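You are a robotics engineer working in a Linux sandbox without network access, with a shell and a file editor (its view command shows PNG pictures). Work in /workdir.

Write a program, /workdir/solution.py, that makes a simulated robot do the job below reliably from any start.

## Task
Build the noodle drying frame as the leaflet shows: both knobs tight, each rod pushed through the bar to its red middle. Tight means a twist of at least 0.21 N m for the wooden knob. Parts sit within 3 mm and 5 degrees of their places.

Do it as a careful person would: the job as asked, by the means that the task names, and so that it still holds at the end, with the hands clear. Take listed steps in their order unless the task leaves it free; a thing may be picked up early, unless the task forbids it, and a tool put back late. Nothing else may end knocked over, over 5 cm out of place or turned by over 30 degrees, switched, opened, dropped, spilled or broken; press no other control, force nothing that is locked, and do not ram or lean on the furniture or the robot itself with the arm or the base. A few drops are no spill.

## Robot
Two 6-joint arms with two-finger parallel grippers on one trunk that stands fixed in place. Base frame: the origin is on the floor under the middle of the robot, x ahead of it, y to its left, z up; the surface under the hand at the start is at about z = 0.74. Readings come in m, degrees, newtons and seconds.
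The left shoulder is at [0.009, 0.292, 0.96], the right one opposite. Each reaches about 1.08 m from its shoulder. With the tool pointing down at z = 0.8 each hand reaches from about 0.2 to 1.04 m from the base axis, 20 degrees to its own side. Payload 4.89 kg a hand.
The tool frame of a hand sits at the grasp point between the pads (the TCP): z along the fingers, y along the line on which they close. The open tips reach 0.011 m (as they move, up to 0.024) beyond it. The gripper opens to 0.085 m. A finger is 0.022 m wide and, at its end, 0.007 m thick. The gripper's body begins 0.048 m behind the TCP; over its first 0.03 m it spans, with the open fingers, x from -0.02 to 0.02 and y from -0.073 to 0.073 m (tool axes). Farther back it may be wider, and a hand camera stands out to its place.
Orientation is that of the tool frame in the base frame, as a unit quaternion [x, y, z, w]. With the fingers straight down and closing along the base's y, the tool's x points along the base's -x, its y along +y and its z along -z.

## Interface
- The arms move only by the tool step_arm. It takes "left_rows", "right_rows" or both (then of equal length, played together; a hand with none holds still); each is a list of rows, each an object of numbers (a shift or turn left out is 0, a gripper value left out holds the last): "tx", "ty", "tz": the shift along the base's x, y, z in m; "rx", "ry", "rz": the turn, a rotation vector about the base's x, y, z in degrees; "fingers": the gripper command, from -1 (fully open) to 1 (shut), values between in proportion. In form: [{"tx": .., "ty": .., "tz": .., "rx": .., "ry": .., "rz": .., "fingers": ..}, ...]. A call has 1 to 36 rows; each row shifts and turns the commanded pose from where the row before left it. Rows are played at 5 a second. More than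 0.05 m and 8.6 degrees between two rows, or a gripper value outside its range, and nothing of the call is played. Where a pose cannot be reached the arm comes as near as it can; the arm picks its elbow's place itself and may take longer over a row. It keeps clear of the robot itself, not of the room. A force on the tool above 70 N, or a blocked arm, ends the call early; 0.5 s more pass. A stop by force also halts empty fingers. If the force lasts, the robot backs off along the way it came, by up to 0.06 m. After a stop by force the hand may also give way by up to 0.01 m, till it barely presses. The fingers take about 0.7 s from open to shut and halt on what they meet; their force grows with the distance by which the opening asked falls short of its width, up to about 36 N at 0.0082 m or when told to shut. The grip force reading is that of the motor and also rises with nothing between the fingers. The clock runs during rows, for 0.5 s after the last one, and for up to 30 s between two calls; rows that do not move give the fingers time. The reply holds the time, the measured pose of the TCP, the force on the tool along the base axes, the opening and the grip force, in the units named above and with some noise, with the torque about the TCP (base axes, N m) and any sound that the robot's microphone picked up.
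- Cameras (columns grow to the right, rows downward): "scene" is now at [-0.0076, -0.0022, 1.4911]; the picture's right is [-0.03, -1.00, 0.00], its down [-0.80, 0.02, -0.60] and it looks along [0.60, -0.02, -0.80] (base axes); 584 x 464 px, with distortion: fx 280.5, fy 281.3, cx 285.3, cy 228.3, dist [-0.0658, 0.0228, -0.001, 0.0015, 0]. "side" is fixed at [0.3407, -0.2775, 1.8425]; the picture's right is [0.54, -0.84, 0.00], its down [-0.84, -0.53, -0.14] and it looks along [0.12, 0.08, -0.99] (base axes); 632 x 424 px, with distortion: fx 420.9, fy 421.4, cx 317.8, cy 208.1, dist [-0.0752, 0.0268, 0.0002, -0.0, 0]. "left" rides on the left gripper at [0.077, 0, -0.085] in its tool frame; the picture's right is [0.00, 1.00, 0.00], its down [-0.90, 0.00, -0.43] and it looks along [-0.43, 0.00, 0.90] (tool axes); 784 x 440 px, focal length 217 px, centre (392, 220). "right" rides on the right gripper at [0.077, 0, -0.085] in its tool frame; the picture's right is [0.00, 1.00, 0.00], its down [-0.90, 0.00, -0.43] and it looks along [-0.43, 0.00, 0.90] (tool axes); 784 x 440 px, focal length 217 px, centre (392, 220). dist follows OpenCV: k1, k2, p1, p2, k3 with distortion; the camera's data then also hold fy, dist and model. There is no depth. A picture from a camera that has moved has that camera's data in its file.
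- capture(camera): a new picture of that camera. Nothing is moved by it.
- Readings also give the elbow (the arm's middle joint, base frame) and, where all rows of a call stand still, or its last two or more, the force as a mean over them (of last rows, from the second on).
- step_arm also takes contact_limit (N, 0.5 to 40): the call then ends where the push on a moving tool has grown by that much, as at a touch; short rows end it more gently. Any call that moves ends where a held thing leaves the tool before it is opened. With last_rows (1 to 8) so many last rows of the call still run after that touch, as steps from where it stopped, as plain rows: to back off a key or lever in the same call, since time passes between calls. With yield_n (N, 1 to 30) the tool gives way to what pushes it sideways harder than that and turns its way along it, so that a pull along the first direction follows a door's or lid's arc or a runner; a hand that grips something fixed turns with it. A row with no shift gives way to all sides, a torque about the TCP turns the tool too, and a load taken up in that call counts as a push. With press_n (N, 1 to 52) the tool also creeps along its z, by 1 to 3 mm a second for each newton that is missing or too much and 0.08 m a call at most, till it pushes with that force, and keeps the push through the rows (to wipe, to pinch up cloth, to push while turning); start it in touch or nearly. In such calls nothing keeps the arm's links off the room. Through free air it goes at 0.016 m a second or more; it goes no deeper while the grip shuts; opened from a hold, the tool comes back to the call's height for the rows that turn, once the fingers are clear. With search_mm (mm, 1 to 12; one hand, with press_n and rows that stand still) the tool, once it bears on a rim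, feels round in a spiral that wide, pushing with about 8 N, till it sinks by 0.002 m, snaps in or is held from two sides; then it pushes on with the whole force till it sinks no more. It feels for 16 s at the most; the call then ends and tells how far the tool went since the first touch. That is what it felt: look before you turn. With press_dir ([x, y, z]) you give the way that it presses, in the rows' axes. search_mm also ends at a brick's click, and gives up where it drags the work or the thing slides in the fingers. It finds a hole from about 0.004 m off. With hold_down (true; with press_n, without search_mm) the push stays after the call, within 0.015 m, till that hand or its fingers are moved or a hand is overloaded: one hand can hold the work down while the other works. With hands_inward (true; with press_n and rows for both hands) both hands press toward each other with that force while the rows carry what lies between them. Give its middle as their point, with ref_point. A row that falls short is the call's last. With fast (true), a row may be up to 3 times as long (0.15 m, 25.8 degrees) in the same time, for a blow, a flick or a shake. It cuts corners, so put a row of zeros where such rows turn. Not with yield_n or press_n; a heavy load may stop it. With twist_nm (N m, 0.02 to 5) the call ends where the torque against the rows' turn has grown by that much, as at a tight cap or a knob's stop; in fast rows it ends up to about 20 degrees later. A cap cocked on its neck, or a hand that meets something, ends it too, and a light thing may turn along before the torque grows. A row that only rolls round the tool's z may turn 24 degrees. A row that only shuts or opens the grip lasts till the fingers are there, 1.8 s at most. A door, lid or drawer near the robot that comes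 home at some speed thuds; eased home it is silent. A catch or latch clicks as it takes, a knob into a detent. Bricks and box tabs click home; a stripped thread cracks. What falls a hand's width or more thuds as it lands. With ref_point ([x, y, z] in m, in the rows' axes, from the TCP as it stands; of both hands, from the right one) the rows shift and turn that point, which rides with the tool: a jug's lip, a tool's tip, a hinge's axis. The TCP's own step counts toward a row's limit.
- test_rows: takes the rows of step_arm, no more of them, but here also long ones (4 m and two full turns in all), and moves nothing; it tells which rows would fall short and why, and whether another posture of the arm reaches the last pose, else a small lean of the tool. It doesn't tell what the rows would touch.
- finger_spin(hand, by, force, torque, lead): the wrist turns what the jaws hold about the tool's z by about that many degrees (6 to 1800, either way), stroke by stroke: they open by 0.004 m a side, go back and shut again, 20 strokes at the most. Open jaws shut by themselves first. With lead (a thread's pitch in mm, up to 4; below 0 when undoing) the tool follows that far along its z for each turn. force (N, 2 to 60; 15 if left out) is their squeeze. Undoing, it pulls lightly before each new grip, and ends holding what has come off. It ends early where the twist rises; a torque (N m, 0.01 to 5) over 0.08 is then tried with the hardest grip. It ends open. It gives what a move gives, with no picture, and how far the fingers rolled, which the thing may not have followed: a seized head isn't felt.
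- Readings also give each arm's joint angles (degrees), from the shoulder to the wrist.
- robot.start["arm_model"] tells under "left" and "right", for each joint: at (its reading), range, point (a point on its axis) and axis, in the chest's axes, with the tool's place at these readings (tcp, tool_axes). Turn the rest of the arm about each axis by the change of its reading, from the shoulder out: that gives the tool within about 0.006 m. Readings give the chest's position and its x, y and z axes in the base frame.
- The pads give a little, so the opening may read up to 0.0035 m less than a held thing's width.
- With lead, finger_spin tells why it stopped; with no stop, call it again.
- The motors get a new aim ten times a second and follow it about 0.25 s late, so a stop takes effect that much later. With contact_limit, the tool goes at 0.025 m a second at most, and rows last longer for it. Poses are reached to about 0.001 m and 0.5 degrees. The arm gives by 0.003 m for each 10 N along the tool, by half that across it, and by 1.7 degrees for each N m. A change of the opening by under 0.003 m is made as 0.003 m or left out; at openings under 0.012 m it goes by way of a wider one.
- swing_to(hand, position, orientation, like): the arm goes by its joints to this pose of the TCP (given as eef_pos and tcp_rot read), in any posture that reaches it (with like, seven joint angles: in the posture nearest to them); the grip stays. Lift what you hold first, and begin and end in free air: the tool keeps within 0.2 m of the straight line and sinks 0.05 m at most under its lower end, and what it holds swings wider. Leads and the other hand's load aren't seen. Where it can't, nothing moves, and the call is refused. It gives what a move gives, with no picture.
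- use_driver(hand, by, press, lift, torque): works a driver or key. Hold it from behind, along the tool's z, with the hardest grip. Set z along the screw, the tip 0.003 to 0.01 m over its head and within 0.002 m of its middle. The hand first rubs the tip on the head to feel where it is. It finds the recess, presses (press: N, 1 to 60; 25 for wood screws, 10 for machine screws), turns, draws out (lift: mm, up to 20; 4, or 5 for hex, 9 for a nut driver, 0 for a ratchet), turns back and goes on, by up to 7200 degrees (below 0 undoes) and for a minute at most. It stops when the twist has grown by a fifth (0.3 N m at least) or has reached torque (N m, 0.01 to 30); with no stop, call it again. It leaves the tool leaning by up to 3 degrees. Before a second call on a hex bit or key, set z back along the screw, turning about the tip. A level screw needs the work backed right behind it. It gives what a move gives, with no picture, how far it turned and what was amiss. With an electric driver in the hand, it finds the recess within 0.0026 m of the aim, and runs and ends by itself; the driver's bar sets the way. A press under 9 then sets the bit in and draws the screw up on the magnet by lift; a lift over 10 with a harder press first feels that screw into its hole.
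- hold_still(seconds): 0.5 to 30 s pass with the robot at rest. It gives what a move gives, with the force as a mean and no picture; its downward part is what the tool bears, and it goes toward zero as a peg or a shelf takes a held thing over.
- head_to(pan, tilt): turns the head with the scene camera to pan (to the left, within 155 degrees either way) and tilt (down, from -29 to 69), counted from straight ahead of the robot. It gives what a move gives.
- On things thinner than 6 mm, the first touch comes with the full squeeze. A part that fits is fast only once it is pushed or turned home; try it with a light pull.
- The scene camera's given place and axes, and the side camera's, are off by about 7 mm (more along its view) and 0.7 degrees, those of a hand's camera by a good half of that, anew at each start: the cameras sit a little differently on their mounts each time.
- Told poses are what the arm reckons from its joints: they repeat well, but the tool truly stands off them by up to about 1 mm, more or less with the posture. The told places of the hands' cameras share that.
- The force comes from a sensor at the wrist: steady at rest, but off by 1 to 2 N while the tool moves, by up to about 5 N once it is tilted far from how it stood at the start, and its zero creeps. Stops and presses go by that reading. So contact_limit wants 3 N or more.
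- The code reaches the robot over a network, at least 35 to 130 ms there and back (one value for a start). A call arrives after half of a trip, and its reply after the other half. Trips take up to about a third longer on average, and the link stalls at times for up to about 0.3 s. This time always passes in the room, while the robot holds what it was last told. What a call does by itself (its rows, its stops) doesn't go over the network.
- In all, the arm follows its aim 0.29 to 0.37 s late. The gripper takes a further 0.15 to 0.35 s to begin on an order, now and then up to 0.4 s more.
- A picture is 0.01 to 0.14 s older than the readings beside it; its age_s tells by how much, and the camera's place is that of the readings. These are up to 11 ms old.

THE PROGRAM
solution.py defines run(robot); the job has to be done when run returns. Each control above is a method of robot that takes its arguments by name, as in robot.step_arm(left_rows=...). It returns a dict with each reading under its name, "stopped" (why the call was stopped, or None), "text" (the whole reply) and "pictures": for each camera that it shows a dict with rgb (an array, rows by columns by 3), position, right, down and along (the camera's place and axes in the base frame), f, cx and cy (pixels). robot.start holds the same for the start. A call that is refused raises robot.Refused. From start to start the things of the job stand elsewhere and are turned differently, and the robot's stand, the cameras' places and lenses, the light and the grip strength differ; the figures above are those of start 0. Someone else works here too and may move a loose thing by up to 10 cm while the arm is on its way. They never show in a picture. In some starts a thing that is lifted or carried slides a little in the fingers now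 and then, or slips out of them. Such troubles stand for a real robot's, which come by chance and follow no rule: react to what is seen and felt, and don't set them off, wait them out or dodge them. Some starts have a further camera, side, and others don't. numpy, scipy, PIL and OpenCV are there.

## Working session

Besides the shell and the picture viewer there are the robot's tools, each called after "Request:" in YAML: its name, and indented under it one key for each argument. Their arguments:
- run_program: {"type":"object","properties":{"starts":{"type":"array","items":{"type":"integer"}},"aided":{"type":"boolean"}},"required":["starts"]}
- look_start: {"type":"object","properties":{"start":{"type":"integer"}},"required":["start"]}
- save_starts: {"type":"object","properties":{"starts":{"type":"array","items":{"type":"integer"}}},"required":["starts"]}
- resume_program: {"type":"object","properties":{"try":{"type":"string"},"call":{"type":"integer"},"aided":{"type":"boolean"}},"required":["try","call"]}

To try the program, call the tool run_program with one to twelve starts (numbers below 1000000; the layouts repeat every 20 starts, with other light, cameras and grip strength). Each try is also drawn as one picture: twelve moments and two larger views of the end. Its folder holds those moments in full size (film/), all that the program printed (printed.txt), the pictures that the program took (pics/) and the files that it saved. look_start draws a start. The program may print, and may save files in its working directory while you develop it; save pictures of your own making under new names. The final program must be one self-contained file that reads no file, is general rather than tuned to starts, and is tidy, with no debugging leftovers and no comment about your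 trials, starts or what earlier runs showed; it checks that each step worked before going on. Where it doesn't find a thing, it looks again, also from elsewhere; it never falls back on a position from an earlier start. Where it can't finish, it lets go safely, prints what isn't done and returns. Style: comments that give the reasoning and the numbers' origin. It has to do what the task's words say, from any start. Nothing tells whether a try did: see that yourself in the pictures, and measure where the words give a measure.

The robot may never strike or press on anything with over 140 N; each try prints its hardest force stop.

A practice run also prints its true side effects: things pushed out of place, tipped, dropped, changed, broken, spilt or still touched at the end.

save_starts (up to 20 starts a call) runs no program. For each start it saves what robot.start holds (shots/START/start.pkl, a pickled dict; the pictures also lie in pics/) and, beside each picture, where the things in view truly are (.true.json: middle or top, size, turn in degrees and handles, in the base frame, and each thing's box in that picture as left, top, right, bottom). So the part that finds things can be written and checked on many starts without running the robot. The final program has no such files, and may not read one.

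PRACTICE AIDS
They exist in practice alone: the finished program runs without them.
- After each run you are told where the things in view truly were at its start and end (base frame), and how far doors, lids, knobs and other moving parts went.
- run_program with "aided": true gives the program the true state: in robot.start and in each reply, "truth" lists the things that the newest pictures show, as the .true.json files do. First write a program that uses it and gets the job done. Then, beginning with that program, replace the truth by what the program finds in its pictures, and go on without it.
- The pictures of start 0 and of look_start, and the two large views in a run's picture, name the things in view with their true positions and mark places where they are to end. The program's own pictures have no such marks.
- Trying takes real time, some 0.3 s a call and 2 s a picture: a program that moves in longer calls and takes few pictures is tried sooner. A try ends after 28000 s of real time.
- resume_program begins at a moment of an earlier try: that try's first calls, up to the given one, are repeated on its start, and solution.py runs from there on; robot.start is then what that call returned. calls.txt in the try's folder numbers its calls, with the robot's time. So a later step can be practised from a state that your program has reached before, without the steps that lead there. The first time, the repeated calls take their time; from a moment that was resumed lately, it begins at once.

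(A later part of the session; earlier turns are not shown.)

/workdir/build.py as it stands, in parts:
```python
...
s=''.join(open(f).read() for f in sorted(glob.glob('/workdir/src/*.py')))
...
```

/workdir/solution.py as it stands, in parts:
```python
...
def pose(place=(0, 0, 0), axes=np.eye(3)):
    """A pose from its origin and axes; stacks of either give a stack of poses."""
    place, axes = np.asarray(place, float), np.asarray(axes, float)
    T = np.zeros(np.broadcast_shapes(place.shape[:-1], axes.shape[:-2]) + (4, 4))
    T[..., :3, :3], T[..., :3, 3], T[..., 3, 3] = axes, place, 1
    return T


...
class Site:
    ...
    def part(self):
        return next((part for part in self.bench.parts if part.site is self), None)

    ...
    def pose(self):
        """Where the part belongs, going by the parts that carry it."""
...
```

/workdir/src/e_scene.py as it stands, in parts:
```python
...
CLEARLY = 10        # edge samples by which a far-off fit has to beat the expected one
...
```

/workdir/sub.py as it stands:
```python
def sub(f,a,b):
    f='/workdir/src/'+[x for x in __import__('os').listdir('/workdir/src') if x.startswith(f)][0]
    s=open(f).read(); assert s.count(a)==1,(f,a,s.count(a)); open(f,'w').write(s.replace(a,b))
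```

```bash
cd /workdir && python3 - <<'EOF'
from sub import sub
sub('e',"if rival.proof > thing.proof + CLEARLY:","if rival.proof > max(thing.proof, 0) + CLEARLY:")
EOF
cat src/f_plan.py; cat tmp/dev_job.py tmp/quiet.py; grep -n "MARGIN" src/*
```

```text
# ----------------------------------------------------------------- places, and how to get there

ROUND = ('knob', 'rod')
# The turns that leave a part looking the same, but for a round part's spin.
FLIPS = {'post': [pose(), turn(Z, 180)], 'bar': [pose()] + [turn(axis, 180) for axis in (X, Y, Z)],
         'knob': [pose()], 'rod': [pose(), turn(Y, 180)]}
# Where along its length a part may be gripped.
GRIP_AT = {'post': (0, 0.03, -0.03, 0.06), 'bar': (0, 0.02, -0.02, 0.05, -0.05), 'knob': (0.005, 0),
           'rod': (0.05, -0.05, 0.09, -0.09, 0.06, -0.06, 0)}
THREAD = 0.006      # a knob rests this high on its stud, and has 1 mm a turn to go
SET_BACK = 0.025    # a part first stops this far short of its way in, as it may have slid
HOVER = 0.055       # the fingers first stop this far over a part,
LOOK_WIDTH = 0.06   # and this far apart, so that it shows between them
RELEASE = 0.012     # the jaws open by this much to let go
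TIGHT_GAP = 0.002   # least gap for the fingers when they go in to grip or to place


def levelled(T):
    """A round part's pose, spun so that its y is level."""
    return pose(T[:3, 3], aim(T[:3, 2], np.cross(Z, T[:3, 2]) + 1e-6 * Y))


def grasps(part):
    """Tool poses in a part's frame that close flat on it, with their widths and costs."""
    # The fingertips go past the part's middle; only flat sides can do with less.
    depths = (0.008, 0.005, 0.002) + (() if part.kind in ROUND else (-0.001, -0.004))
    spin, tilt, along, depth = np.array(list(itertools.product(
        range(0, 360, 15 if part.kind in ROUND else 90), range(0, 360, 10),
        GRIP_AT[part.kind], depths))).T
    axes = turn(Z, spin) @ turn(Y, tilt)
    up = (part.pose @ axes)[:, 2]
    # From above, within about 60 degrees, and with the jaws nearly level.
    keep = (up[:, 2] < -0.45) & (np.abs(up[:, 1]) < 0.55)
    axes, along, depth, up = axes[keep], along[keep], depth[keep], up[keep]
    widths = np.ptp(axes[:, :3, 1] @ part.shape.corners.T, axis=1)
    holds = pose(along[:, None] * Z) @ axes @ pose((depth - tip_reach(widths))[:, None] * Z)
    return holds, widths, (0.008 - depth) / 0.004 + 8 * np.abs(up[:, 1]) + 1 + up[:, 2]


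class Site:
    """A place in the frame, and the straight way into it."""
    # The way begins about 7 mm clear of the frame.
    LENGTH = {'post': 0.025, 'bar': 0.041, 'knob': 0.014, 'rod': ROD_HALF + BAR_HALF + 0.008}
    # The fingers' lean from straight down, away from the robot. Leaning, the hand's camera
    # looks along the part at its hole. A rod is held behind the place where it meets the bar.
    LEAN = {'post': 50, 'bar': 0, 'knob': 0, 'rod': 30}
    GRIP = {'post': 0 * X, 'bar': 0 * X, 'knob': 0.005 * Z, 'rod': -0.05 * X}
    # Where along its length a part first meets the frame.
    LEADING = {'post': [-0.121], 'bar': [-POST_Y, POST_Y], 'knob': [-0.0155], 'rod': [ROD_HALF]}

    def __init__(self, kind, y, bench, *supports):
        self.kind, self.y, self.bench, self.supports = kind, y, bench, supports
        self.length = self.LENGTH[kind]
        self.hands = ('right',) if kind == 'rod' else HANDS     # the left steadies the frame
        self.entry = None           # the tool's pose at the beginning of the way in
        self.checked, self.tight, self.tries = False, False, 0

    def __str__(self):
        return self.kind + (f' at {self.y * 1000:+.0f} mm' if self.y else '')

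    @property
    def part(self):
        return next((part for part in self.bench.parts if part.site is self), None)

    @property
    def done(self):
        return self.checked and self.part is not None

    def stands(self):
        """The pose of what stands here; if nothing does, of what should."""
        return self.pose() if self.part is None else self.nearest_flip(self.part.pose)

    def pose(self):
        """Where the part belongs, going by the parts that carry it."""
        base = self.bench.base.pose
        if self.kind == 'post':
            return base @ pose([0, self.y, POST_OVER_BASE])
        if self.kind == 'rod':
            return self.supports[0].stands() @ pose(-self.y * Z) @ turn(Y, 90)
        pins = [(site.stands() @ pose((BAR_OVER_BASE - POST_OVER_BASE) * Z))[:3, 3]
                for site in self.supports]
        if self.kind == 'knob':
            return pose(pins[0] + KNOB_OVER_BAR * base[:3, 2], base[:3, :3])
        right, left = pins
        level = unit(np.cross(left - right, base[:3, 2]))
        return pose((left + right) / 2, aim(np.cross(level, base[:3, 2]), base[:3, 2]))

    def way(self):
        return self.pose()[:3, 2] if self.kind == 'rod' else -self.bench.base.pose[:3, 2]

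    def flip_for(self, T):
        """The flip that brings the place's pose nearest to a part's pose T."""
        flips = np.array(FLIPS[self.kind])
        likeness = dot((self.pose() @ flips)[:, :3, :3].swapaxes(1, 2), T[:3, :3].T)
        return flips[(likeness[:, 2] if self.kind in ROUND else likeness.sum(1)).argmax()]

    def nearest_flip(self, T):
        return T @ inv(self.flip_for(T))

    def nearest(self, T, back=0.0):
        """Of the poses that are as good as the place's own, the nearest to T, set back."""
        S = shifted(self.pose() @ self.flip_for(T), -back * self.way())
        return pose(S[:3, 3], aim(S[:3, 2], T[:3, 1])) if self.kind in ROUND else S

    def misfit(self, T):
        """How far a part at T has still to go, its leading end is aside, and it is turned."""
        S, way = self.nearest(T), self.way()
        short = (S[:3, 3] - T[:3, 3]) @ way
        aside = np.cross(self.leading(S) - self.leading(T), way)
        return short, norm(aside).max(), norm(change(T, S)[3:])

    def leading(self, T):
        return carry(self.nearest_flip(T), np.outer(self.LEADING[self.kind], Z))

    def targets(self, part):
        poses = self.pose() @ np.array(FLIPS[self.kind])
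        if self.kind in ROUND:
            spins = turn(Z, np.arange(0, 360, 30 if self.kind == 'knob' else 15))
            poses = (np.array([levelled(T) for T in poses])[:, None] @ spins).reshape(-1, 4, 4)
        if part.site is self or (part.hand and self.misfit(part.pose)[1] < 0.01):
            poses = self.nearest(part.pose)[None]
        return poses, np.zeros(len(poses))

    def cost(self, tools, q):
        """How ill each tool pose suits the work at this place."""
        lean = angle(tools[..., :3, 2], turn(Y, -self.LEAN[self.kind])[:3, :3] @ -Z)
        pads = tools[..., :3, 3] + 0.015 * tools[..., :3, 2]
        cost = lean / 10 + norm(pads - self.pose()[:3, 3] - self.GRIP[self.kind]) / 0.015
        if self.kind == 'knob':     # the wrist has to turn about its axis, and is wound back
            return np.where(lean < 27, cost + lean / 4 + np.abs(q[..., 5] + 140) / 60, np.inf)
        return cost + 5 * (tools[..., 0, 0] > 0.3)      # the camera is better on the near side


class Spot:
    """Any free place on the board, to put a part down and take it anew."""
    kind, length, hands = 'spot', 0.012, HANDS

    def __init__(self, bench):
        self.bench = bench

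    def way(self):
        return -Z

    def targets(self, part):
        bench, ground = self.bench, self.bench.ground(part)
        # A knob on its head gets upright by way of its side: a hand cannot turn it in one go.
        rests, costs = (turn(Y, [0, 70, 90, 180]), [0, 20, 25, 40]) if part.kind == 'knob' else \
            (LYING[0] @ turn(Z, [0, 90, 180, 270]), [0] * 4)
        x, y, yaw, rest = np.array(list(itertools.product(
            np.arange(-0.12, 0.13, 0.04), np.arange(-0.36, 0.37, 0.04), range(0, 360, 90),
            range(len(rests))))).T
        rest = rest.astype(int)
        poses = bench.board.pose @ pose(np.column_stack([x, y, 0 * x])) @ turn(Z, yaw) \
            @ np.array(rests)[rest]
        poses = shifted(poses, (bench.table_z + BOARD_THICK + 0.005 * (part.kind == 'rod')
                                - carry(poses, part.shape.corners)[..., 2].min(1))[:, None] * Z)
        points = carry(poses, part.shape.points[::1 + len(part.shape.points) // 40])
        around = points[:, :, None] + box(0.02, 0.02, (0,))
        free = np.abs(ground.height(around) - bench.table_z - BOARD_THICK).max((1, 2)) < 0.003
        # It is of no use to put a part back as it lay; away from the frame there is more room.
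        moved = change(part.pose, poses)
        free &= (norm(moved[:, :3]) > 0.06) | (angle(poses[:, :3, 2], part.pose[:3, 2]) > 45)
        room = SHAPES['base'].solids[0].at(bench.base.pose).distance(poses[:, :3, 3])
        costs = np.array(costs)[rest] + norm(moved[:, :3]) / 0.3 - np.minimum(room, 0.15) / 0.025
        # A few of each kind are enough: the best, and ever fewer of the rest.
        best = [k for kind in set(zip(rest, yaw)) for rank, k in enumerate(sorted(
            np.flatnonzero(free & (rest == kind[0]) & (yaw == kind[1])), key=costs.item))
                if rank in (0, 2, 5, 9, 15, 24, 38, 60)]
        if not part.hand:
            return poses[best], costs[best]
        # Where it lay before is the last resort, but there a rod does not roll away.
        return (np.concatenate([part.last[None], poses[best]]),
                np.append(-20 if part.kind == 'rod' else 60, costs[best]))

    def cost(self, tools, q):
        lean = angle(tools[..., :3, 2], -Z)
        over_board = lowest(tools) > self.bench.table_z + BOARD_THICK
        return np.where((lean < 70) & over_board, lean / 30, np.inf)


Plan = namedtuple('Plan', 'hand hold width opening target')


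def alike(A, B):
    """Whether poses are within about 25 mm or 30 degrees of each other."""
    return np.linalg.norm((A - B)[..., :3, :] * [1.35, 1.35, 1.35, 40], axis=(-2, -1)) < 1


def choose(rig, part, site):
    """The best clear way to grip a part, unless a hand has it, and to bring it to a place."""
    if part.hand:
        hands, holds, widths, hold_costs = ([part.hand], inv(part.in_hand)[None],
                                            [rig.width(part.hand)], 0)
    else:
        if part.kind in ROUND:
            part.pose = levelled(part.pose)
        hands, (holds, widths, hold_costs) = site.hands, grasps(part)
    targets, target_costs = site.targets(part)
    if not len(targets) or not len(holds):
        return None
    grips, tools, costs = part.pose @ holds, targets[:, None] @ holds, []
    for hand in hands:
        arm = rig.arms[hand]
        (now, _), (first, spare0), (then, spare1) = map(arm.solve, (rig.tcp(hand), grips, tools))
        spare = np.minimum(spare0, spare1)
        cost = (target_costs[:, None] + hold_costs + site.cost(tools, then)
                + np.maximum(20 - spare, 0) / 5 + (norm(first - now) + norm(then - first)) / 200)
        for by, failed in rig.tried:
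            cost = cost + 2.5 * (by == hand) * (alike(tools, failed) | alike(grips, failed))
        costs.append(np.where((spare > 4) & (lowest(grips) > rig.table_z), cost, np.inf))
    costs = np.array(costs)
    solids = {hand: rig.surroundings(hand, part) for hand in hands}

    def clear(hand, poses, width, also=(), gap=TIGHT_GAP):
        # A grip that has been made already will do as long as nothing touches.
        least = 0.0005 if part.hand else gap
        return rig.clearance(hand, poses, solids[hand] + list(also), width).min() > least

    @functools.cache
    def opening(hand, k):
        """The widest opening with which the fingers can go down round the part."""
        if part.hand:
            return widths[k]
        down = shifted(grips[k], np.array([0, 0.012, 0.03, HOVER])[:, None] * Z)
        if clear(hand, down[:1], widths[k]) and clear(hand, down[-1:], LOOK_WIDTH, gap=MARGIN / 2):
            return next((widths[k] + more for more in (0.024, 0.013, 0.007)
                         if clear(hand, down, widths[k] + more, part.solids())), None)
        return None

    way_in = -np.linspace(0, site.length + SET_BACK, 6)[:, None] * site.way()
    order = np.argsort(costs, axis=None)[:np.isfinite(costs).sum()]
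    gripping = (option for option in zip(*np.unravel_index(order, costs.shape))
                if opening(hands[option[0]], option[2]))
    for h, t, k in itertools.islice(gripping, 1000):
        hand, tool = hands[h], tools[t, k]
        if clear(hand, shifted(tool, way_in), widths[k]) and \
                clear(hand, tool @ pose([0 * Z, -0.02 * Z, -0.05 * Z]), widths[k] + RELEASE):
            return Plan(hand, holds[k], widths[k], opening(hand, k), targets[t])
    return None
# ---- development wrapper: records calls, compares with the truth, makes checkpoints
import pickle, time, os, json, copy, traceback
np.set_printoptions(precision=4, suppress=True, linewidth=170)
NAMES={'frame post':'post','holed bar':'bar','drying rod':'rod','wooden knob':'knob','frame base':'base','noodle frame board':'board','noodle drying frame leaflet':'leaflet'}
class Recorder:
    def __init__(s,robot,n=0):
        s.robot=robot; s.start=robot.start; s.Refused=robot.Refused; s.n=n; s.t=robot.start['t']; s.truth=robot.start.get('truth')
        s.f=open('log.pkl','wb'); pickle.dump(('start',{},robot.start),s.f)
    def __getattr__(s,name):
        def f(**k):
            s.n+=1
            r=getattr(s.robot,name)(**k); s.t=r.get('t',s.t); s.truth=r.get('truth',s.truth)
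            r2=dict(r); r2['n']=s.n
            if r.get('pictures'): r2['pictures']={c:dict(p,rgb=cv2.imencode('.png',np.ascontiguousarray(p['rgb']))[1]) for c,p in r['pictures'].items()}
            pickle.dump((name,k,r2),s.f); s.f.flush()
            extra={a:r[a] for a in r if a not in s.start and 'joints allow' not in a and a not in('stops so far','taken','pictures','truth','text','stopped') and 'mean force' not in a and 'stopped' not in a}
            if r.get('stopped') or extra: print(f'      #{s.n} {name} stopped: {r.get("stopped")}', extra or '')
            return r
        return f
def dump_state(j):
    th=[dict(pose=t.pose,last=t.last,anchor=t.anchor,site=None if t.site is None else j.sites.index(t.site),hand=t.hand,gripped=t.gripped,in_hand=t.in_hand,missed=t.missed) for t in j.things]
    return dict(things=th,mounts={c:m.pose for c,m in j.mounts.items()},table_z=j.table_z,checked=[s.checked for s in j.sites],more=[(s.tight,s.entry) for s in j.sites],steadying=j.steadying,state={k:v for k,v in j.state.items() if k not in('pictures',)},n=j.robot.n)
def load_state(j,d):
    for t,x in zip(j.things,d['things']):
        for k,v in x.items(): setattr(t,k,v)
        t.site=None if x['site'] is None else j.sites[x['site']]
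    for c,T in d['mounts'].items(): j.mounts[c].pose=T
    j.table_z=d['table_z']; j.steadying=d['steadying']; j.state.update(d['state'])
    for s,c in zip(j.sites,d['checked']): s.checked=c
    for s,c in zip(j.sites,d.get('more',[])): s.tight,s.entry=c
    j.furnish()
def true_err(j,t):
    c=[x for x in (j.robot.truth or []) if NAMES[x['name']]==t.kind]
    if not c or t.pose is None: return ''
    x=min(c,key=lambda x:norm(np.array(x['centre'])-t.pose[:3,3]))
    return f"err {((t.pose[:3,3]-x['centre'])*1e3).round(1)} tilt {x['tilt']}/{angle(t.pose[:3,2],Z):.1f}"
class Dev(Job):
    resumed=None; site=None
    def survey(s):
        if s.resumed: load_state(s,s.resumed); return
        super().survey(); print('table',s.table_z)
        for t in s.things: print('  ',t.kind,'%.2f %d'%(t.match,t.shown),true_err(s,t))
    def work_on(s,site):
        s.site=site; pickle.dump(dump_state(s),open(f'cp_{s.robot.n}.pkl','wb'))
        print(f'#{s.robot.n} t={s.robot.t:.0f} cpu={time.process_time():.0f} === {site}',flush=True); return super().work_on(site)
    def pick(s,part,plan):
        t=part.pose@plan.hold; u=plan.target@plan.hold
        print(f'  #{s.robot.n} pick {part.kind} {plan.hand} w{plan.width*1e3:.0f}+{(plan.opening-plan.width)*1e3:.0f} hold {(plan.hold[:3,3]*1e3).round()} pick z{t[:3,2].round(2)} place z{u[:3,2].round(2)} at {plan.target[:3,3].round(3)}')
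        return super().pick(part,plan)
    def look(s,hands,*focus):
        pickle.dump((dump_state(s),hands,[s.things.index(t) for t in focus]),open(f'look_{s.robot.n}.pkl','wb')); return super().look(hands,*focus)
    def take_stock(s):
        pickle.dump(dump_state(s),open(f'cp_{s.robot.n}.pkl','wb')); print(f'#{s.robot.n} t={s.robot.t:.0f} --- take stock',flush=True); return super().take_stock()
    def compare(s,views,focus):
        n=s.robot.n-len(views); before=[t.pose for t in focus]; g=super().compare(views,focus)
        for t,b in zip(focus,before):
            m=''
            site=t.site or (s.site if t.hand and s.site and s.site.kind==t.kind else None)
            if site: m='misfit %.1f %.1f %.1f'%tuple(np.array(site.misfit(t.pose))*[1e3,1e3,1])
            d=change(b,t.pose); m+=f' moved {norm(d[:3])*1e3:.1f} {norm(d[3:]):.1f}'
            print(f'    #{n} look {"".join(v.camera[0] for v in views)} {t.kind}{"(held)" if t.hand else ""} m{t.match:.2f} n{t.shown} {true_err(s,t)} {m}')
        if not focus: print(f'    #{n} base m{s.base.match:.2f} n{s.base.shown} {true_err(s,s.base)}')
        if g: print('    gone',[(t.kind,round(t.match,2),t.shown) for t in g])
        return g
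    def seek(s,t,views,*a):
        ok=super().seek(t,views,*a)
        if s.site: print(f'    #{s.robot.n} seek {t.kind} {ok} m{t.match:.2f} n{t.shown} {true_err(s,t)}')
        return ok
    def force(s,hand):
        f=super().force(hand); s.forces=getattr(s,'forces',[])+[f[:3]]; return f
    def thread_rod(s,rod,site):
        s.forces=[]
        try: return super().thread_rod(rod,site)
        finally: print('      forces',np.round(norm(np.array(s.forces)-s.forces[0]),1) if s.forces else '')
def make_job(robot):
    if robot.start['t']>0:
        cfg=json.load(open('/workdir/tmp/resume.json')); folder='/workdir/runs/'+cfg['try']
        first=pickle.load(open(folder+'/first.pkl','rb')); cp=pickle.load(open(f"{folder}/cp_{cfg['call']}.pkl",'rb'))
        r=Recorder(robot,cp['n']); r.start=dict(first,**robot.start); j=Dev(r); j.resumed=cp
    else:
        first={k:v for k,v in robot.start.items() if k!='pictures'}; j=Dev(Recorder(robot))
    pickle.dump(first,open('first.pkl','wb')); return j
_run=run
def run(robot):
    global Job
    j=make_job(robot); Job=lambda robot:j; t0=time.time()
    _run(robot); print('end',j.robot.n,j.robot.t,time.process_time())
import contextlib
_run3=run
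def run(robot):
    with open('dev.txt','w') as f, contextlib.redirect_stdout(f):
        _run3(robot)
        t=robot.capture(camera='scene').get('truth',[])+robot.capture(camera='right').get('truth',[])
        print('final',[(x['name'],x['centre'],x['yaw']) for x in t if 'base' in x['name'] or 'post' in x['name']])
    print(''.join(l for l in open('dev.txt') if l[:1] not in ' #' and l[:5] not in('table','final')))
src/d_motion.py:4:MARGIN = 0.02       # kept in transit: the arm cuts corners, and a load may slide in the fingers
src/d_motion.py:173:        efforts = itertools.product(MARGIN * np.array([1, 0.7, 0.4]), (0, 40, 100))
src/d_motion.py:236:            for tool in tools[batch[self.clearance(hand, tools[batch], solids, JAW) > MARGIN]][:2]:
src/f_plan.py:226:        if clear(hand, down[:1], widths[k]) and clear(hand, down[-1:], LOOK_WIDTH, gap=MARGIN / 2):
src/g_job.py:172:        if norm((part.pose - was)[:3, 3]) > MARGIN:         # the grip has to be planned anew
```

```bash
cd /workdir && cat > tmp/dev_slide.py <<'EOF'
# ---- development: the program's own belief is made wrong along a part's length
_Dev=Dev
class Dev(_Dev):
    picks=None; wrong=None
    def pick(s,part,plan):
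        s.picks=s.picks or {}; k=s.picks[part.kind]=s.picks.get(part.kind,0)+1
        side=np.sign(plan.hold[2,3]) or 1
        what={('post',1):('grip',.04),('post',2):('lies',.05),('bar',1):('grip',.06),
              ('rod',1):('grip',-.04*side),('rod',3):('grip',.035*side),('rod',5):('lies',.04)}.get((part.kind,k))
        if what and not part.site:
            print('TEST',part.kind,what); D=pose(what[1]*Z)
            if what[0]=='lies': part.pose=part.pose@D
            else: s.wrong=D; plan=plan._replace(hold=D@plan.hold)
        try: return super().pick(part,plan)
        finally: s.wrong=None
    def look(s,hands,*focus):
        if s.wrong is not None and focus and focus[0].hand:
            t=focus[0]; t.pose,t.in_hand,t.gripped=t.pose@s.wrong,t.in_hand@s.wrong,t.gripped@s.wrong; s.wrong=None
        return super().look(hands,*focus)
EOF
cat build.py; python3 build.py tmp/dev_job.py tmp/dev_slide.py tmp/quiet.py && tail -5 solution.py; cat mock.py | head -30
```

```text
import sys,glob
s=''.join(open(f).read() for f in sorted(glob.glob('/workdir/src/*.py')))
for extra in sys.argv[1:]: s+='\n\n'+open(extra).read()
open('/workdir/solution.py','w').write(s); print(len(s.splitlines()),'lines')
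2130 lines
    with open('dev.txt','w') as f, contextlib.redirect_stdout(f):
        _run3(robot)
        t=robot.capture(camera='scene').get('truth',[])+robot.capture(camera='right').get('truth',[])
        print('final',[(x['name'],x['centre'],x['yaw']) for x in t if 'base' in x['name'] or 'post' in x['name']])
    print(''.join(l for l in open('dev.txt') if l[:1] not in ' #' and l[:5] not in('table','final')))
# kinematic mock with perfect vision, for the planner
exec(open('/workdir/dev.py').read())
class Fake:
    Refused=RuntimeError
    def __init__(s,st): s.start=st; s.st={k:v for k,v in st.items() if k!='pictures'}; s.t=0; s.n=0; s.A={h:Arm(st,h) for h in HANDS}; s.job=None; s.trace=[]
    def step_arm(s,left_rows=None,right_rows=None,**k):
        h='left' if left_rows else 'right'; rows=left_rows or right_rows; assert len(rows)<=36; T=tcp(s.st,h); s.n+=1
        q0=s.A[h].solve(T)[0]
        for r in rows:
            d=np.array([r.get(a,0.) for a in('tx','ty','tz','rx','ry','rz')]); assert norm(d[:3])<=.05 and norm(d[3:])<=8.6
            T=changed(T,d); q,sp=s.A[h].solve(T); s.t+=max(.2,norm(d[:3])/.025*('contact_limit' in k))
            if sp<0 or abs(q-q0).max()>30: print('   !! joint',h,q.round(),sp,q0.round())
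            q0=q
            if 'fingers' in r:
                w=(1-r['fingers'])/2*JAW; s.t+=1
                if r['fingers']==1: w=s.job.expect
                elif abs(w-.022)<1e-6 and s.job.steadying: w=.03
                s.st[h+'_gripper_width']=w
        s.t+=.6; s.st[h+'_eef_pos']=T[:3,3].tolist(); s.st[h+'_tcp_rot']=Rotation.from_matrix(T[:3,:3]).as_quat().tolist()
        s.trace.append((h,T)); return dict(s.st,stopped=None,text='')
    def hold_still(s,seconds): s.t+=seconds; s.n+=1; return dict(s.st,stopped=None,text='')
    def finger_spin(s,hand,**k): s.t+=170; s.n+=3; return {**s.st,'stopped':'the torque asked for','text':'','fingers rolled':2000}
class Mock(Job):
    def find_base(s):
        T=true_things(s.T); T+=[Thing('leaflet',pose([.844,-.307,.872])@turn(Z,16))]*(len(T)==13); s.truth=T; s.base.pose=[t for t in T if t.kind=='base'][0].pose
    def picture(s,c): s.pics+=1
    def calibrate(s,*a):
        T=list(s.truth)
        for t in s.things:
            u=next((u for u in T if u.kind==t.kind),None)
```

Request:
run_program:
  starts: [310,318]
  aided: true

```text
start 310: the program ran to its end; ended at 1370 s after 507 calls; force stops 0; side effects: none; picture: runs/019_start310/film.png
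truly, at the start (base frame, m): frame post middle [0.489, 0.36, 0.766], turned -90.0 degrees; frame post middle [0.489, 0.285, 0.766], turned -90.0 degrees; holed bar middle [0.617, 0.016, 0.768], turned -86.0 degrees; drying rod middle [0.5, -0.218, 0.771], turned -90.0 degrees; drying rod middle [0.5, -0.253, 0.771], turned -90.0 degrees; drying rod middle [0.5, -0.288, 0.771], turned -90.0 degrees; drying rod middle [0.5, -0.323, 0.771], turned -90.0 degrees; drying rod middle [0.5, -0.358, 0.771], turned -90.0 degrees; drying rod middle [0.5, -0.393, 0.771], turned -90.0 degrees; wooden knob middle [0.342, 0.23, 0.769], turned -85.0 degrees; wooden knob middle [0.553, 0.22, 0.769], turned -64.0 degrees; noodle drying frame leaflet middle [0.814, -0.271, 0.873], turned -100.0 degrees; frame base middle [0.455, 0.0, 0.767], turned -90.0 degrees; noodle frame board middle [0.5, 0.0, 0.755], turned -90.0 degrees
truly, at the end (base frame, m): frame post middle [0.454, 0.14, 0.884], turned -92.0 degrees; frame post middle [0.455, -0.14, 0.884], turned -91.0 degrees; holed bar middle [0.455, 0.0, 0.984], turned -90.0 degrees; drying rod middle [0.455, 0.1, 0.983], turned -90.0 degrees; drying rod middle [0.455, 0.06, 0.983], turned -90.0 degrees; drying rod middle [0.455, 0.02, 0.983], turned -90.0 degrees; drying rod middle [0.455, -0.02, 0.983], turned -90.0 degrees; drying rod middle [0.455, -0.06, 0.983], turned -90.0 degrees; drying rod middle [0.455, -0.1, 0.983], turned -90.0 degrees; wooden knob middle [0.454, 0.14, 1.013], turned -135.0 degrees; wooden knob middle [0.455, -0.14, 1.013], turned -144.0 degrees
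TEST post ('grip', 0.04)
no clear way for the right arm
TEST post ('lies', 0.05)
the post has been moved
TEST bar ('grip', 0.06)
the bar has been moved
TEST rod ('grip', np.float64(-0.04))
the rod cannot be fitted as it was held
TEST rod ('grip', np.float64(0.035))
no room for the fingers at the rod
TEST rod ('lies', 0.04)
the rod has been moved
the rod has slipped out of the fingers
the frame is built
end 505 1369.3 111.980924791

start 318: the program ran to its end; ended at 1272 s after 496 calls; force stops 0; side effects: none; picture: runs/019_start318/film.png
truly, at the start (base frame, m): frame post middle [0.539, 0.41, 0.766], turned -90.0 degrees; frame post middle [0.539, 0.335, 0.766], turned -90.0 degrees; holed bar middle [0.633, 0.065, 0.768], turned 100.0 degrees; drying rod middle [0.55, -0.168, 0.771], turned -90.0 degrees; drying rod middle [0.55, -0.203, 0.771], turned -90.0 degrees; drying rod middle [0.55, -0.238, 0.771], turned -90.0 degrees; drying rod middle [0.55, -0.273, 0.771], turned -90.0 degrees; drying rod middle [0.55, -0.308, 0.771], turned -90.0 degrees; drying rod middle [0.55, -0.343, 0.771], turned -90.0 degrees; wooden knob middle [0.517, 0.26, 0.769], turned 111.0 degrees; wooden knob middle [0.448, 0.268, 0.769], turned 75.0 degrees; frame base middle [0.505, 0.05, 0.767], turned -90.0 degrees; noodle frame board middle [0.55, 0.05, 0.755], turned -90.0 degrees; noodle drying frame leaflet middle [0.845, -0.156, 0.873], turned -93.0 degrees
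truly, at the end (base frame, m): frame post middle [0.504, 0.19, 0.884], turned -92.0 degrees; frame post middle [0.505, -0.09, 0.884], turned -91.0 degrees; holed bar middle [0.505, 0.051, 0.984], turned 90.0 degrees; drying rod middle [0.504, 0.151, 0.983], turned -90.0 degrees; drying rod middle [0.505, 0.111, 0.983], turned -90.0 degrees; drying rod middle [0.505, 0.071, 0.983], turned -90.0 degrees; drying rod middle [0.504, 0.031, 0.983], turned -90.0 degrees; drying rod middle [0.506, -0.009, 0.983], turned -90.0 degrees; drying rod middle [0.505, -0.049, 0.983], turned -90.0 degrees; wooden knob middle [0.505, -0.09, 1.013], turned 29.0 degrees; wooden knob middle [0.504, 0.19, 1.013], turned 2.0 degrees
TEST post ('grip', 0.04)
TEST post ('lies', 0.05)
the post has been moved
TEST bar ('grip', 0.06)
no room for the fingers at the bar
TEST rod ('grip', np.float64(-0.04))
the rod cannot be fitted as it was held
TEST rod ('grip', np.float64(0.035))
no room for the fingers at the rod
TEST rod ('lies', 0.04)
the rod has been moved
the frame is built
end 494 1272.2 104.636888493
```

```bash
cd /workdir && for r in 019_start310 019_start318; do echo == $r; grep -n -A12 "^TEST" runs/$r/dev.txt | cut -c1-150 | grep -v forces | head -75; done; cat src/d_motion.py | sed -n 95,245p
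```

```text
== 019_start310
17:TEST post ('grip', 0.04)
18-  #22 pick post left w32+7 hold [-17.   0.  84.] pick z[-0.64  0.03 -0.77] place z[ 0.77  0.   -0.64] at [ 0.455 -0.141  0.885]
19-    #25 look l post m0.94 n154 err [-0.8 -0.5 -0.2] tilt 90/90.0  moved 0.4 0.1
20-    #31 look l post(held) m0.95 n144 err [-0.8 -1.  -0.2] tilt 90/90.5 misfit -63.2 433.3 90.5 moved 40.0 0.4
21-    #34 look lr post(held) m0.96 n220 err [ 0.2 -1.   0.4] tilt 0/0.3 misfit 52.9 0.7 0.5 moved 2.5 0.3
22-    #37 look lr post(held) m0.98 n237 err [ 0.2 -0.6  0.3] tilt 0/0.3 misfit 24.9 0.7 0.3 moved 0.3 0.0
23-      #40 step_arm stopped: stopped in row 9 (left hand): the force on the tool changed by as much as was asked; the commanded pose now lies on the
24-    #40 look lr post(held) m0.98 n216 err [ 0.5 -0.6  0.8] tilt 0/0.3 misfit 0.5 0.3 0.3 moved 0.1 0.0
25-    #44 look lr post m0.94 n251 err [-0.4 -1.   0.8] tilt 0/0.1 misfit 0.4 0.5 0.7 moved 0.4 0.9
26-no clear way for the right arm
27-#46 t=115 --- take stock
28-    #49 base m0.85 n477 err [-0.2 -0.8  0.3] tilt 0/0.1
29-    #49 look lr post m0.94 n355 err [-0.1 -1.   0.8] tilt 0/0.2 misfit 0.3 0.6 0.6 moved 0.0 0.0
--
31:TEST post ('lies', 0.05)
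32-  #53 pick post left w32+24 hold [-16.   0.   9.] pick z[-0.5   0.   -0.87] place z[ 0.87  0.   -0.5 ] at [0.454 0.139 0.884]
33-    #55 look l post m0.93 n153 err [-1.  -0.7 -0.4] tilt 90/90.0  moved 49.6 0.0
34-the post has been moved
35-#56 t=146 --- take stock
36-    #59 base m0.82 n478 err [-0.2 -0.9  0.3] tilt 0/0.1
37-    #59 look lr post m0.94 n341 err [-0.2 -1.1  0.8] tilt 0/0.1 misfit 0.4 0.4 0.5 moved 0.1 0.0
38-#63 t=164 cpu=37 === post at +140 mm
39-  #63 pick post left w32+24 hold [-16.   0.   9.] pick z[-0.5   0.   -0.87] place z[ 0.87  0.   -0.5 ] at [0.454 0.139 0.884]
40-    #65 look l post m0.97 n129 err [-1.3 -0.6 -0.4] tilt 90/90.2  moved 0.3 0.2
41-    #71 look l post(held) m0.89 n87 err [-2.1 -0.6 -0. ] tilt 90/90.2 misfit -63.9 237.1 90.2 moved 0.5 0.3
42-    #74 look lr post(held) m0.89 n149 err [-0.6 -0.6  0.6] tilt 0/0.4 misfit 53.7 0.6 0.4 moved 3.3 0.4
43-    #77 look lr post(held) m0.92 n164 err [ 0.  -0.5  1.3] tilt 0/0.5 misfit 25.7 0.9 0.5 moved 0.8 0.2
--
50:TEST bar ('grip', 0.06)
51-  #90 pick bar right w30+24 hold [ 0. 16. 60.] pick z[ 0.01  0.   -1.  ] place z[ 0. -0. -1.] at [ 0.458 -0.     0.984]
52-    #93 look r bar m1.00 n136 err [-0.1  0.   0.2] tilt 0/90.1  moved 86.5 0.2
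53-the bar has been moved
54-#94 t=222 --- take stock
55-    #98 base m0.82 n390 err [ 0.4 -0.7 -0.4] tilt 0/0.1
56-    #98 look lr post m0.95 n357 err [ 0.3 -1.   0.5] tilt 0/0.1 misfit 0.7 0.7 0.4 moved 0.0 0.0
57-    #98 look lr post m0.97 n294 err [ 0.2 -0.9 -0.3] tilt 0/0.0 misfit 0.2 0.1 0.4 moved 0.0 0.1
58-#102 t=243 cpu=44 === bar
59-  #102 pick bar right w30+24 hold [ 0. 16. -0.] pick z[ 0.01 -0.   -1.  ] place z[ 0. -0. -1.] at [ 0.455 -0.001  0.984]
60-    #104 look r bar m1.00 n130 err [0.1 0.  0.2] tilt 0/90.0  moved 0.2 0.0
61-    #110 look r bar(held) m0.98 n60 err [0.3 0.3 0.6] tilt 1/90.3 misfit -161.2 196.8 3.9 moved 0.3 0.3
62-    #113 look lr bar(held) m0.94 n229 err [ 0.7 -0.5  0.2] tilt 1/90.2 misfit 66.2 1.6 0.6 moved 0.9 0.3
--
95:TEST rod ('grip', np.float64(-0.04))
96-  #204 pick rod right w10+13 hold [-16.   4.  13.] pick z[ 0.17  0.26 -0.95] place z[ 0.17  0.   -0.98] at [0.455 0.099 0.984]
97-    #206 look r rod m0.99 n108 err [ 0.2 -0.6  0.7] tilt 90/90.1  moved 0.1 0.1
98-    #212 look r rod(held) m0.97 n83 err [ 0.1 -0.2  0.5] tilt 90/89.9 misfit -45.6 354.8 0.1 moved 39.7 0.3
99-    #214 look r rod(held) m0.92 n83 err [ 0.3 -0.8  0.8] tilt 90/89.8 misfit -45.5 364.0 0.2 moved 0.2 0.1
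100-      #217 step_arm stopped: stopped in row 6 (right hand): the force on the tool changed by as much as was asked; the commanded pose now lies on 
101-    #219 look r rod m0.97 n107 err [-0.1 -0.5  0.6] tilt 90/90.2  moved 0.1 0.1
102-the rod cannot be fitted as it was held
103-#220 t=822 --- take stock
104-    #226 base m0.81 n379 err [-0.4 -0.9  0.3] tilt 0/0.1
105-    #226 look lr post m0.99 n190 err [-0.1 -0.4  0.6] tilt 0/0.1 misfit 0.2 0.2 1.1 moved 0.1 0.1
106-    #226 look lr post m0.98 n186 err [-0.5 -0.7  0.2] tilt 0/0.1 misfit 0.0 0.2 0.6 moved 0.1 0.2
107-    #226 look lr bar m0.96 n517 err [-0.4 -0.3  0.3] tilt 0/90.0 misfit -0.1 0.6 0.4 moved 0.1 0.0
--
121:TEST rod ('grip', np.float64(0.035))
122-  #267 pick rod right w10+13 hold [-17.   0.  88.] pick z[ 0.17  0.   -0.98] place z[ 0.18  0.   -0.98] at [0.455 0.06  0.984]
123-    #269 look r rod m1.00 n104 err [ 0.3 -0.5  0.7] tilt 90/90.0  moved 0.1 0.1
124-no room for the fingers at the rod
125-#270 t=925 --- take stock
126-    #276 base m0.80 n378 err [-0.6 -0.9  0.5] tilt 0/0.1
127-    #276 look lr post m0.99 n185 err [-0.1 -0.4  0.8] tilt 0/0.1 misfit 0.2 0.3 1.1 moved 0.0 0.0
128-    #276 look lr post m0.99 n188 err [-0.6 -0.7  0.3] tilt 0/0.1 misfit -0.0 0.3 0.5 moved 0.0 0.0
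129-    #276 look lr bar m0.95 n482 err [-0.5 -0.3  0.5] tilt 0/90.0 misfit -0.1 0.6 0.4 moved 0.0 0.0
130-    #276 look lr knob m0.98 n117 err [-0.  -0.2  1.2] tilt 0/0.1 misfit -0.2 0.1 0.0 moved 0.0 0.0
131-    #276 look lr knob m0.99 n70 err [-1.5 -0.8  1.4] tilt 0/0.1 misfit 0.5 0.9 0.1 moved 0.0 0.1
132-    #276 look lr rod m0.87 n132 err [-0.6 -0.4  1. ] tilt 90/90.0 misfit -1.4 1.2 0.3 moved 0.0 0.1
133-#280 t=952 cpu=79 === rod at +60 mm
--
144:TEST rod ('lies', 0.04)
145-  #317 pick rod right w10+13 hold [-17.   0.  53.] pick z[ 0.17  0.   -0.99] place z[ 0.18  0.   -0.98] at [0.455 0.02  0.984]
146-    #319 look r rod m1.00 n104 err [ 0.1 -0.4  0.9] tilt 90/89.9  moved 39.8 0.1
147-the rod has been moved
148-#320 t=1024 --- take stock
== 019_start318
20:TEST post ('grip', 0.04)
21-  #36 pick post left w32+24 hold [-17.   0.  54.] pick z[-0.64  0.02 -0.77] place z[ 0.77  0.   -0.64] at [ 0.505 -0.09   0.883]
22-    #38 look l post m0.94 n153 err [-1.1  0.6 -0.9] tilt 90/89.9  moved 0.2 0.1
23-    #44 look l post(held) m0.93 n117 err [-0.6  0.2 -1.3] tilt 90/90.5 misfit -63.7 433.8 90.6 moved 40.2 0.8
24-    #47 look lr post(held) m0.92 n191 err [ 0.5  0.3 -1. ] tilt 1/0.3 misfit 49.6 0.8 0.2 moved 1.2 0.2
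25-    gone [('rod', np.float64(0.12), np.int64(77))]
26-    #50 look lr post(held) m0.91 n207 err [-0.4  1.1 -0.6] tilt 1/0.6 misfit 25.1 0.2 0.5 moved 0.6 0.3
27-    gone [('rod', np.float64(0.21), np.int64(82))]
28-      #53 step_arm stopped: stopped in row 9 (left hand): the force on the tool changed by as much as was asked; the commanded pose now lies on the
29-    #53 look lr post(held) m0.92 n186 err [-0.5  0.8 -0.2] tilt 0/0.2 misfit 0.4 0.4 0.2 moved 0.5 0.3
30-    gone [('rod', np.float64(0.11), np.int64(55)), ('rod', np.float64(0.22), np.int64(81))]
31-    #57 look lr post m0.95 n218 err [-0.1  1.  -0.3] tilt 0/0.1 misfit 0.3 0.2 0.5 moved 0.5 0.7
32-    gone [('rod', np.float64(0.24), np.int64(73)), ('rod', np.float64(0.19), np.int64(91))]
--
36:TEST post ('lies', 0.05)
37-  #69 pick post left w32+24 hold [-17.   0.  14.] pick z[-0.64  0.   -0.77] place z[ 0.77  0.   -0.64] at [0.504 0.191 0.883]
38-    #72 look l post m0.92 n155 err [-1.   0.6 -0.4] tilt 90/90.3  moved 49.7 0.3
39-the post has been moved
40-#73 t=180 --- take stock
41-    #76 base m0.80 n481 err [-0.2  0.5 -0.5] tilt 0/0.1
42-    #76 look lr post m0.92 n371 err [ 0.4  0.6 -0.7] tilt 0/0.1 misfit -0.3 0.4 0.5 moved 0.0 0.0
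43-#80 t=196 cpu=36 === post at +140 mm
44-  #80 pick post left w32+24 hold [-17.   0.  14.] pick z[-0.65  0.   -0.76] place z[ 0.77  0.   -0.64] at [0.504 0.191 0.884]
45-    #82 look l post m0.91 n116 err [-1.3  0.5 -0.4] tilt 90/90.2  moved 0.3 0.1
46-    #88 look l post(held) m0.87 n86 err [-1.9  0.1 -0.9] tilt 90/90.3 misfit -63.4 236.7 90.4 moved 0.8 0.3
47-    #91 look lr post(held) m0.89 n182 err [-0.8  0.3 -1. ] tilt 0/0.3 misfit 50.6 0.7 0.3 moved 1.1 0.2
48-    #94 look lr post(held) m0.91 n186 err [-0.9  0.4 -1. ] tilt 0/0.3 misfit 24.6 0.6 0.3 moved 0.3 0.2
--
53:TEST bar ('grip', 0.06)
54-  #104 pick bar left w30+24 hold [ 0. 16. 57.] pick z[-0.02  0.17 -0.98] place z[ 0.    0.17 -0.98] at [0.505 0.051 0.983]
55-    #106 look l bar m1.00 n134 err [-0.4  0.7 -0.1] tilt 0/90.0  moved 0.6 0.0
56-no room for the fingers at the bar
57-#107 t=250 --- take stock
58-    #110 base m0.75 n395 err [-0.1  0.5 -0.6] tilt 0/0.1
59-    #110 look lr post m0.89 n372 err [ 0.5  0.6 -0.8] tilt 0/0.1 misfit -0.3 0.2 0.6 moved 0.0 0.0
60-    #110 look lr post m0.94 n358 err [-0.5  0.7 -1. ] tilt 0/0.0 misfit -0.5 0.3 0.4 moved 0.0 0.0
61-#114 t=266 cpu=43 === bar
62-  #114 pick bar left w30+24 hold [ 0. 16. -3.] pick z[-0.02  0.17 -0.98] place z[ 0.    0.17 -0.98] at [0.505 0.051 0.983]
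63-    #116 look l bar m1.00 n162 err [-0.4  0.7 -0.1] tilt 0/89.7  moved 0.1 0.3
64-    #122 look l bar(held) m1.00 n63 err [-0.6  1.1 -0.6] tilt 0/89.9 misfit -161.0 153.4 10.2 moved 0.2 0.2
65-    #125 look lr bar(held) m0.89 n272 err [-0.7  1.1 -0.7] tilt 1/90.3 misfit 65.1 0.4 0.3 moved 0.7 0.2
--
99:TEST rod ('grip', np.float64(-0.04))
100-  #219 pick rod right w10+13 hold [-15.   4.  16.] pick z[ 0.34  0.24 -0.91] place z[ 0.34  0.   -0.94] at [0.505 0.151 0.983]
101-    #221 look r rod m1.00 n106 err [ 0.3  0.5 -0.7] tilt 90/90.0  moved 0.2 0.0
102-    #227 look r rod(held) m0.91 n91 err [-0.1  0.4 -0.5] tilt 90/89.9 misfit -44.3 356.1 0.5 moved 40.2 0.4
103-    #229 look r rod(held) m0.96 n90 err [ 0.2  0.7 -0.8] tilt 90/90.4 misfit -45.4 363.4 0.3 moved 0.2 0.1
104-      #232 step_arm stopped: stopped in row 6 (right hand): the force on the tool changed by as much as was asked; the commanded pose now lies on 
105-    #234 look r rod m0.94 n106 err [ 0.2  0.6 -0.6] tilt 90/90.0  moved 0.2 0.1
106-the rod cannot be fitted as it was held
107-#235 t=821 --- take stock
108-    #241 base m0.75 n394 err [-0.6  0.5 -0.5] tilt 0/0.1
109-    #241 look lr post m0.96 n196 err [-0.   0.7 -0.3] tilt 0/0.1 misfit 0.2 0.4 0.9 moved 0.1 0.0
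110-    #241 look lr post m1.00 n196 err [-0.6  0.8 -0.5] tilt 0/0.1 misfit -0.0 0.4 0.7 moved 0.1 0.0
111-    #241 look lr bar m0.93 n534 err [-0.5  0.2 -0.6] tilt 0/90.1 misfit -0.2 0.5 0.4 moved 0.0 0.0
--
125:TEST rod ('grip', np.float64(0.035))
126-  #282 pick rod right w10+13 hold [-15.   0.  93.] pick z[ 0.5   0.   -0.87] place z[ 0.5   0.   -0.86] at [0.504 0.111 0.984]
127-    #284 look r rod m1.00 n104 err [ 0.1  0.6 -0.5] tilt 90/89.9  moved 0.3 0.1
128-no room for the fingers at the rod
129-#285 t=915 --- take stock
130-    #291 base m0.75 n381 err [-0.6  0.4 -0.5] tilt 0/0.1
131-    #291 look lr post m0.98 n196 err [ 0.1  0.7 -0.4] tilt 0/0.1 misfit 0.1 0.4 0.8 moved 0.1 0.1
132-    #291 look lr post m1.00 n192 err [-0.7  0.7 -0.6] tilt 0/0.1 misfit -0.1 0.4 0.8 moved 0.1 0.1
133-    #291 look lr bar m0.92 n524 err [-0.5  0.1 -0.8] tilt 0/90.1 misfit -0.4 0.5 0.4 moved 0.1 0.0
134-    #291 look lr knob m0.86 n158 err [ 0.1  0.8 -0.2] tilt 0/0.1 misfit -0.3 0.2 0.0 moved 0.1 0.1
135-    #291 look lr knob m0.94 n114 err [-1.   0.6 -0.2] tilt 0/0.1 misfit -0.1 0.5 0.1 moved 0.2 0.0
136-    #291 look lr rod m0.92 n169 err [-0.8  0.9 -0.1] tilt 90/90.0 misfit 0.1 1.1 0.5 moved 0.1 0.0
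137-#295 t=942 cpu=76 === rod at +60 mm
--
149:TEST rod ('lies', 0.04)
150-  #335 pick rod right w10+13 hold [-15.   0. -58.] pick z[ 0.5   0.   -0.86] place z[ 0.5   0.   -0.86] at [0.505 0.071 0.983]
151-    #337 look r rod m1.00 n93 err [-1.1  0.3  0.6] tilt 90/90.1  moved 41.1 0.5
152-the rod has been moved
153-#338 t=1009 --- take stock

    def play(self, hand, poses, **options):
        """Move through the poses, a row each; tells whether a touch has ended the move.

        Rows count from the measured pose, so that errors do not add up. A last row of zeros
        lets the arm come to rest before the next picture.
        """
        for k in range(0, len(poses), 35):
            run = np.concatenate([self.tcp(hand)[None], poses[k:k + 35]])
            rows = [dict(zip(('tx', 'ty', 'tz', 'rx', 'ry', 'rz'), step.tolist()))
                    for step in change(run[:-1], run[1:])]
            reply = self.call('step_arm', **{hand + '_rows': rows + [{}]}, **options)
            if reply['stopped'] and options:
                return True
            if reply['stopped'] or 'out of reach' in reply['text']:
                self.knocks += bool(reply['stopped'])
                raise Trouble(f'the {hand} arm did not get there: {reply["stopped"] or "no reach"}')
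        return False

    def glide(self, hand, goal, speed=0.5):
        self.play(hand, paced(np.array([self.tcp(hand), goal]), speed))

    def feel(self, hand, goal, limit=TOUCH):
        """Go straight on until there or until a touch; short rows make the stop gentle."""
        start = self.tcp(hand)
        way = change(start, goal)
        count = 1 + int(max(norm(way[:3]) / 0.004, norm(way[3:]) / 2))
        return self.play(hand, changed(start, way * np.linspace(0, 1, count + 1)[1:, None]),
                         contact_limit=limit)

    def obstacles(self, hand, ignore=()):
        """What a hand has to keep clear of; `ignore` may name things and the other hand."""
        things = [t for t in self.things if t.hand != hand and t not in ignore]
        other = [] if OTHER[hand] in ignore else self.arms[OTHER[hand]].guard(
            self.tcp(OTHER[hand]), self.width(OTHER[hand]))
        return self.room + solids_of(things) + other

    def clearance(self, hand, poses, solids, width=None):
        """The least gap at each tool pose, below zero if the arm cannot take it.

        With no width given it is for the hand as it is, with its load.
        """
        arm, thing = self.arms[hand], self.load(hand)
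        points = gripper(self.width(hand) if width is None else width).points
        if thing and width is None:
            points = np.vstack([points, carry(thing.in_hand, thing.shape.points[::3])])
        q, spare = arm.solve(poses)
        points, balls = carry(poses, points), arm.balls(q)
        # The links are modelled more roughly than the gripper, so they get a centimetre more.
        free = norm(arm.ball_place - arm.points[0]) > 0.25
        # A joint's limit is one more obstacle, with 5 mm for each degree.
        return np.min([gaps(balls[:, free], solids, arm.ball_radius[free] + 0.01),
                       gaps(points, solids), arm.folded(balls, points[:, ::12]),
                       (spare - 2) * 0.005], 0)

    def route(self, hand, goal):
        """Runs of poses that lead to the goal, each straight in the joints' angles.

        It is the shortest way through a handful of poses above and behind both ends. Links of
        that net are only checked once a shortest way would use them.
        """
        arm, solids = self.arms[hand], self.obstacles(hand)
        ends = np.array([self.tcp(hand), goal])
        at_ends = self.clearance(hand, ends, solids)

        def clear(poses, margin):
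            # An end may lie in a tight spot; the full margin is only due some way from it.
            away = change(ends[:, None], poses)
            away = norm(away[..., :3]) + 0.002 * norm(away[..., 3:])
            due = at_ends[:, None] - 0.0015 + 0.4 * np.maximum(away - 0.04, 0)
            return self.clearance(hand, poses, solids) > np.minimum(due.min(0), margin).clip(-0.1)

        nodes = np.array([shifted(T, up * Z - back * T[:3, 2] - near * X) for T in ends
                          for up, back, near in ((0.06, 0, 0), (0.14, 0, 0), (0.28, 0, 0),
                                                 (0, 0.07, 0), (0.1, 0.1, 0), (0.1, 0, 0.12))])
        # There may be room to wind the wrist at one end only.
        q = arm.solve(nodes)[0]
        nodes = np.concatenate([nodes, arm.tcp(np.column_stack([q[:, :5], q[::-1, 5]]))])
        efforts = itertools.product(MARGIN * np.array([1, 0.7, 0.4]), (0, 40, 100))
        for margin, more in efforts if at_ends[1] > 0 else ():
            q = arm.solve(ends)[0]
            extra = arm.tcp(q[0] + RNG.uniform(0, 1, (more, 1)) * (q[1] - q[0])
                            + RNG.normal(0, 12, (more, 6)))
            extra = shifted(extra, RNG.uniform([-0.2, 0, 0], [0.05, 0, 0.25], (more, 3)))
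            net = np.concatenate([nodes, extra])
            net = np.concatenate([ends, net[clear(net, margin)]])
            q = arm.solve(net)[0]
            sizes = np.abs((q[:, None] - q) / JOINT_STEP)
            cost, runs = norm(sizes) + 6, {}
            for _ in range(200):
                before = dijkstra(cost, indices=1, return_predecessors=True)[1]
                if before[0] < 0:
                    break
                path = [0]
                while path[-1] != 1:
                    path.append(before[path[-1]])
                for a, b in zip(path, path[1:]):
                    if (a, b) not in runs:
                        run = arm.tcp(np.linspace(q[a], q[b], 2 + int(sizes[a, b].max())))
                        run[[0, -1]] = net[[a, b]]
                        if not (clear(run[::5], margin).all() and clear(run, margin).all()):
                            cost[a, b] = cost[b, a] = np.inf
                            break
                        runs[a, b] = run
                else:
                    return [runs[link] for link in zip(path, path[1:])]
        raise Trouble(f'no clear way for the {hand} arm')

    def follow(self, hand, runs):
        """Go along a route; once a hand has met something unforeseen, slowly and by feel."""
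        wary = {'contact_limit': 2 * TOUCH} if self.knocks else {}
        if self.play(hand, np.concatenate([paced(run) for run in runs]), **wary):
            raise Trouble(f'something is in the way of the {hand} hand')

    def travel(self, hand, goal):
        way = change(self.tcp(hand), goal)
        if norm(way[:3]) > 0.002 or norm(way[3:]) > 1:
            self.follow(hand, self.route(hand, goal))

    def watch(self, hand, target, wishes, upright=False, also=()):
        """Point an empty hand's camera at a target from about one of the wished offsets.

        Tells whether there was such a place, with a free line of sight and clear of the solids
        in `also` too.
        """
        wishes, count = np.atleast_2d(wishes), 1500
        stray = RNG.normal(size=(count, 3)) * np.linspace(0, 0.12, count)[:, None]
        eyes = target + wishes[RNG.integers(0, len(wishes), count)] + stray
        # Upside down, the camera has the gripper above it and can get close to the table.
        roll = RNG.uniform(-180, 180, count) * RNG.uniform(0, 1, count)
        tools = pose(eyes, aim(target - eyes, Z)) @ turn(Z, roll + 180 * upright) @ inv(CAMERA)
        arm, solids = self.arms[hand], self.obstacles(hand) + list(also)
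        q, spare = arm.solve(tools)
        cost = (norm(stray) / 0.02 + np.abs(roll) / 60
                + norm(q - arm.solve(self.tcp(hand))[0]) / 150)
        usable = (spare > 8) & (norm(eyes - target) > 0.12)
        for solid in solids:
            if solid.distance(target) > 0.012:
                usable &= ~solid.hides(target, eyes, 0.005)
        order = np.flatnonzero(usable)[np.argsort(cost[usable])]
        for batch in np.split(order, range(30, len(order), 30))[:20] if len(order) else ():
            for tool in tools[batch[self.clearance(hand, tools[batch], solids, JAW) > MARGIN]][:2]:
                try:
                    runs = self.route(hand, tool)
                except Trouble:
                    continue
                self.follow(hand, runs)
                if self.width(hand) < 0.07:
                    self.jaws(hand, JAW)        # out of the picture's middle
                return True
        return False
```

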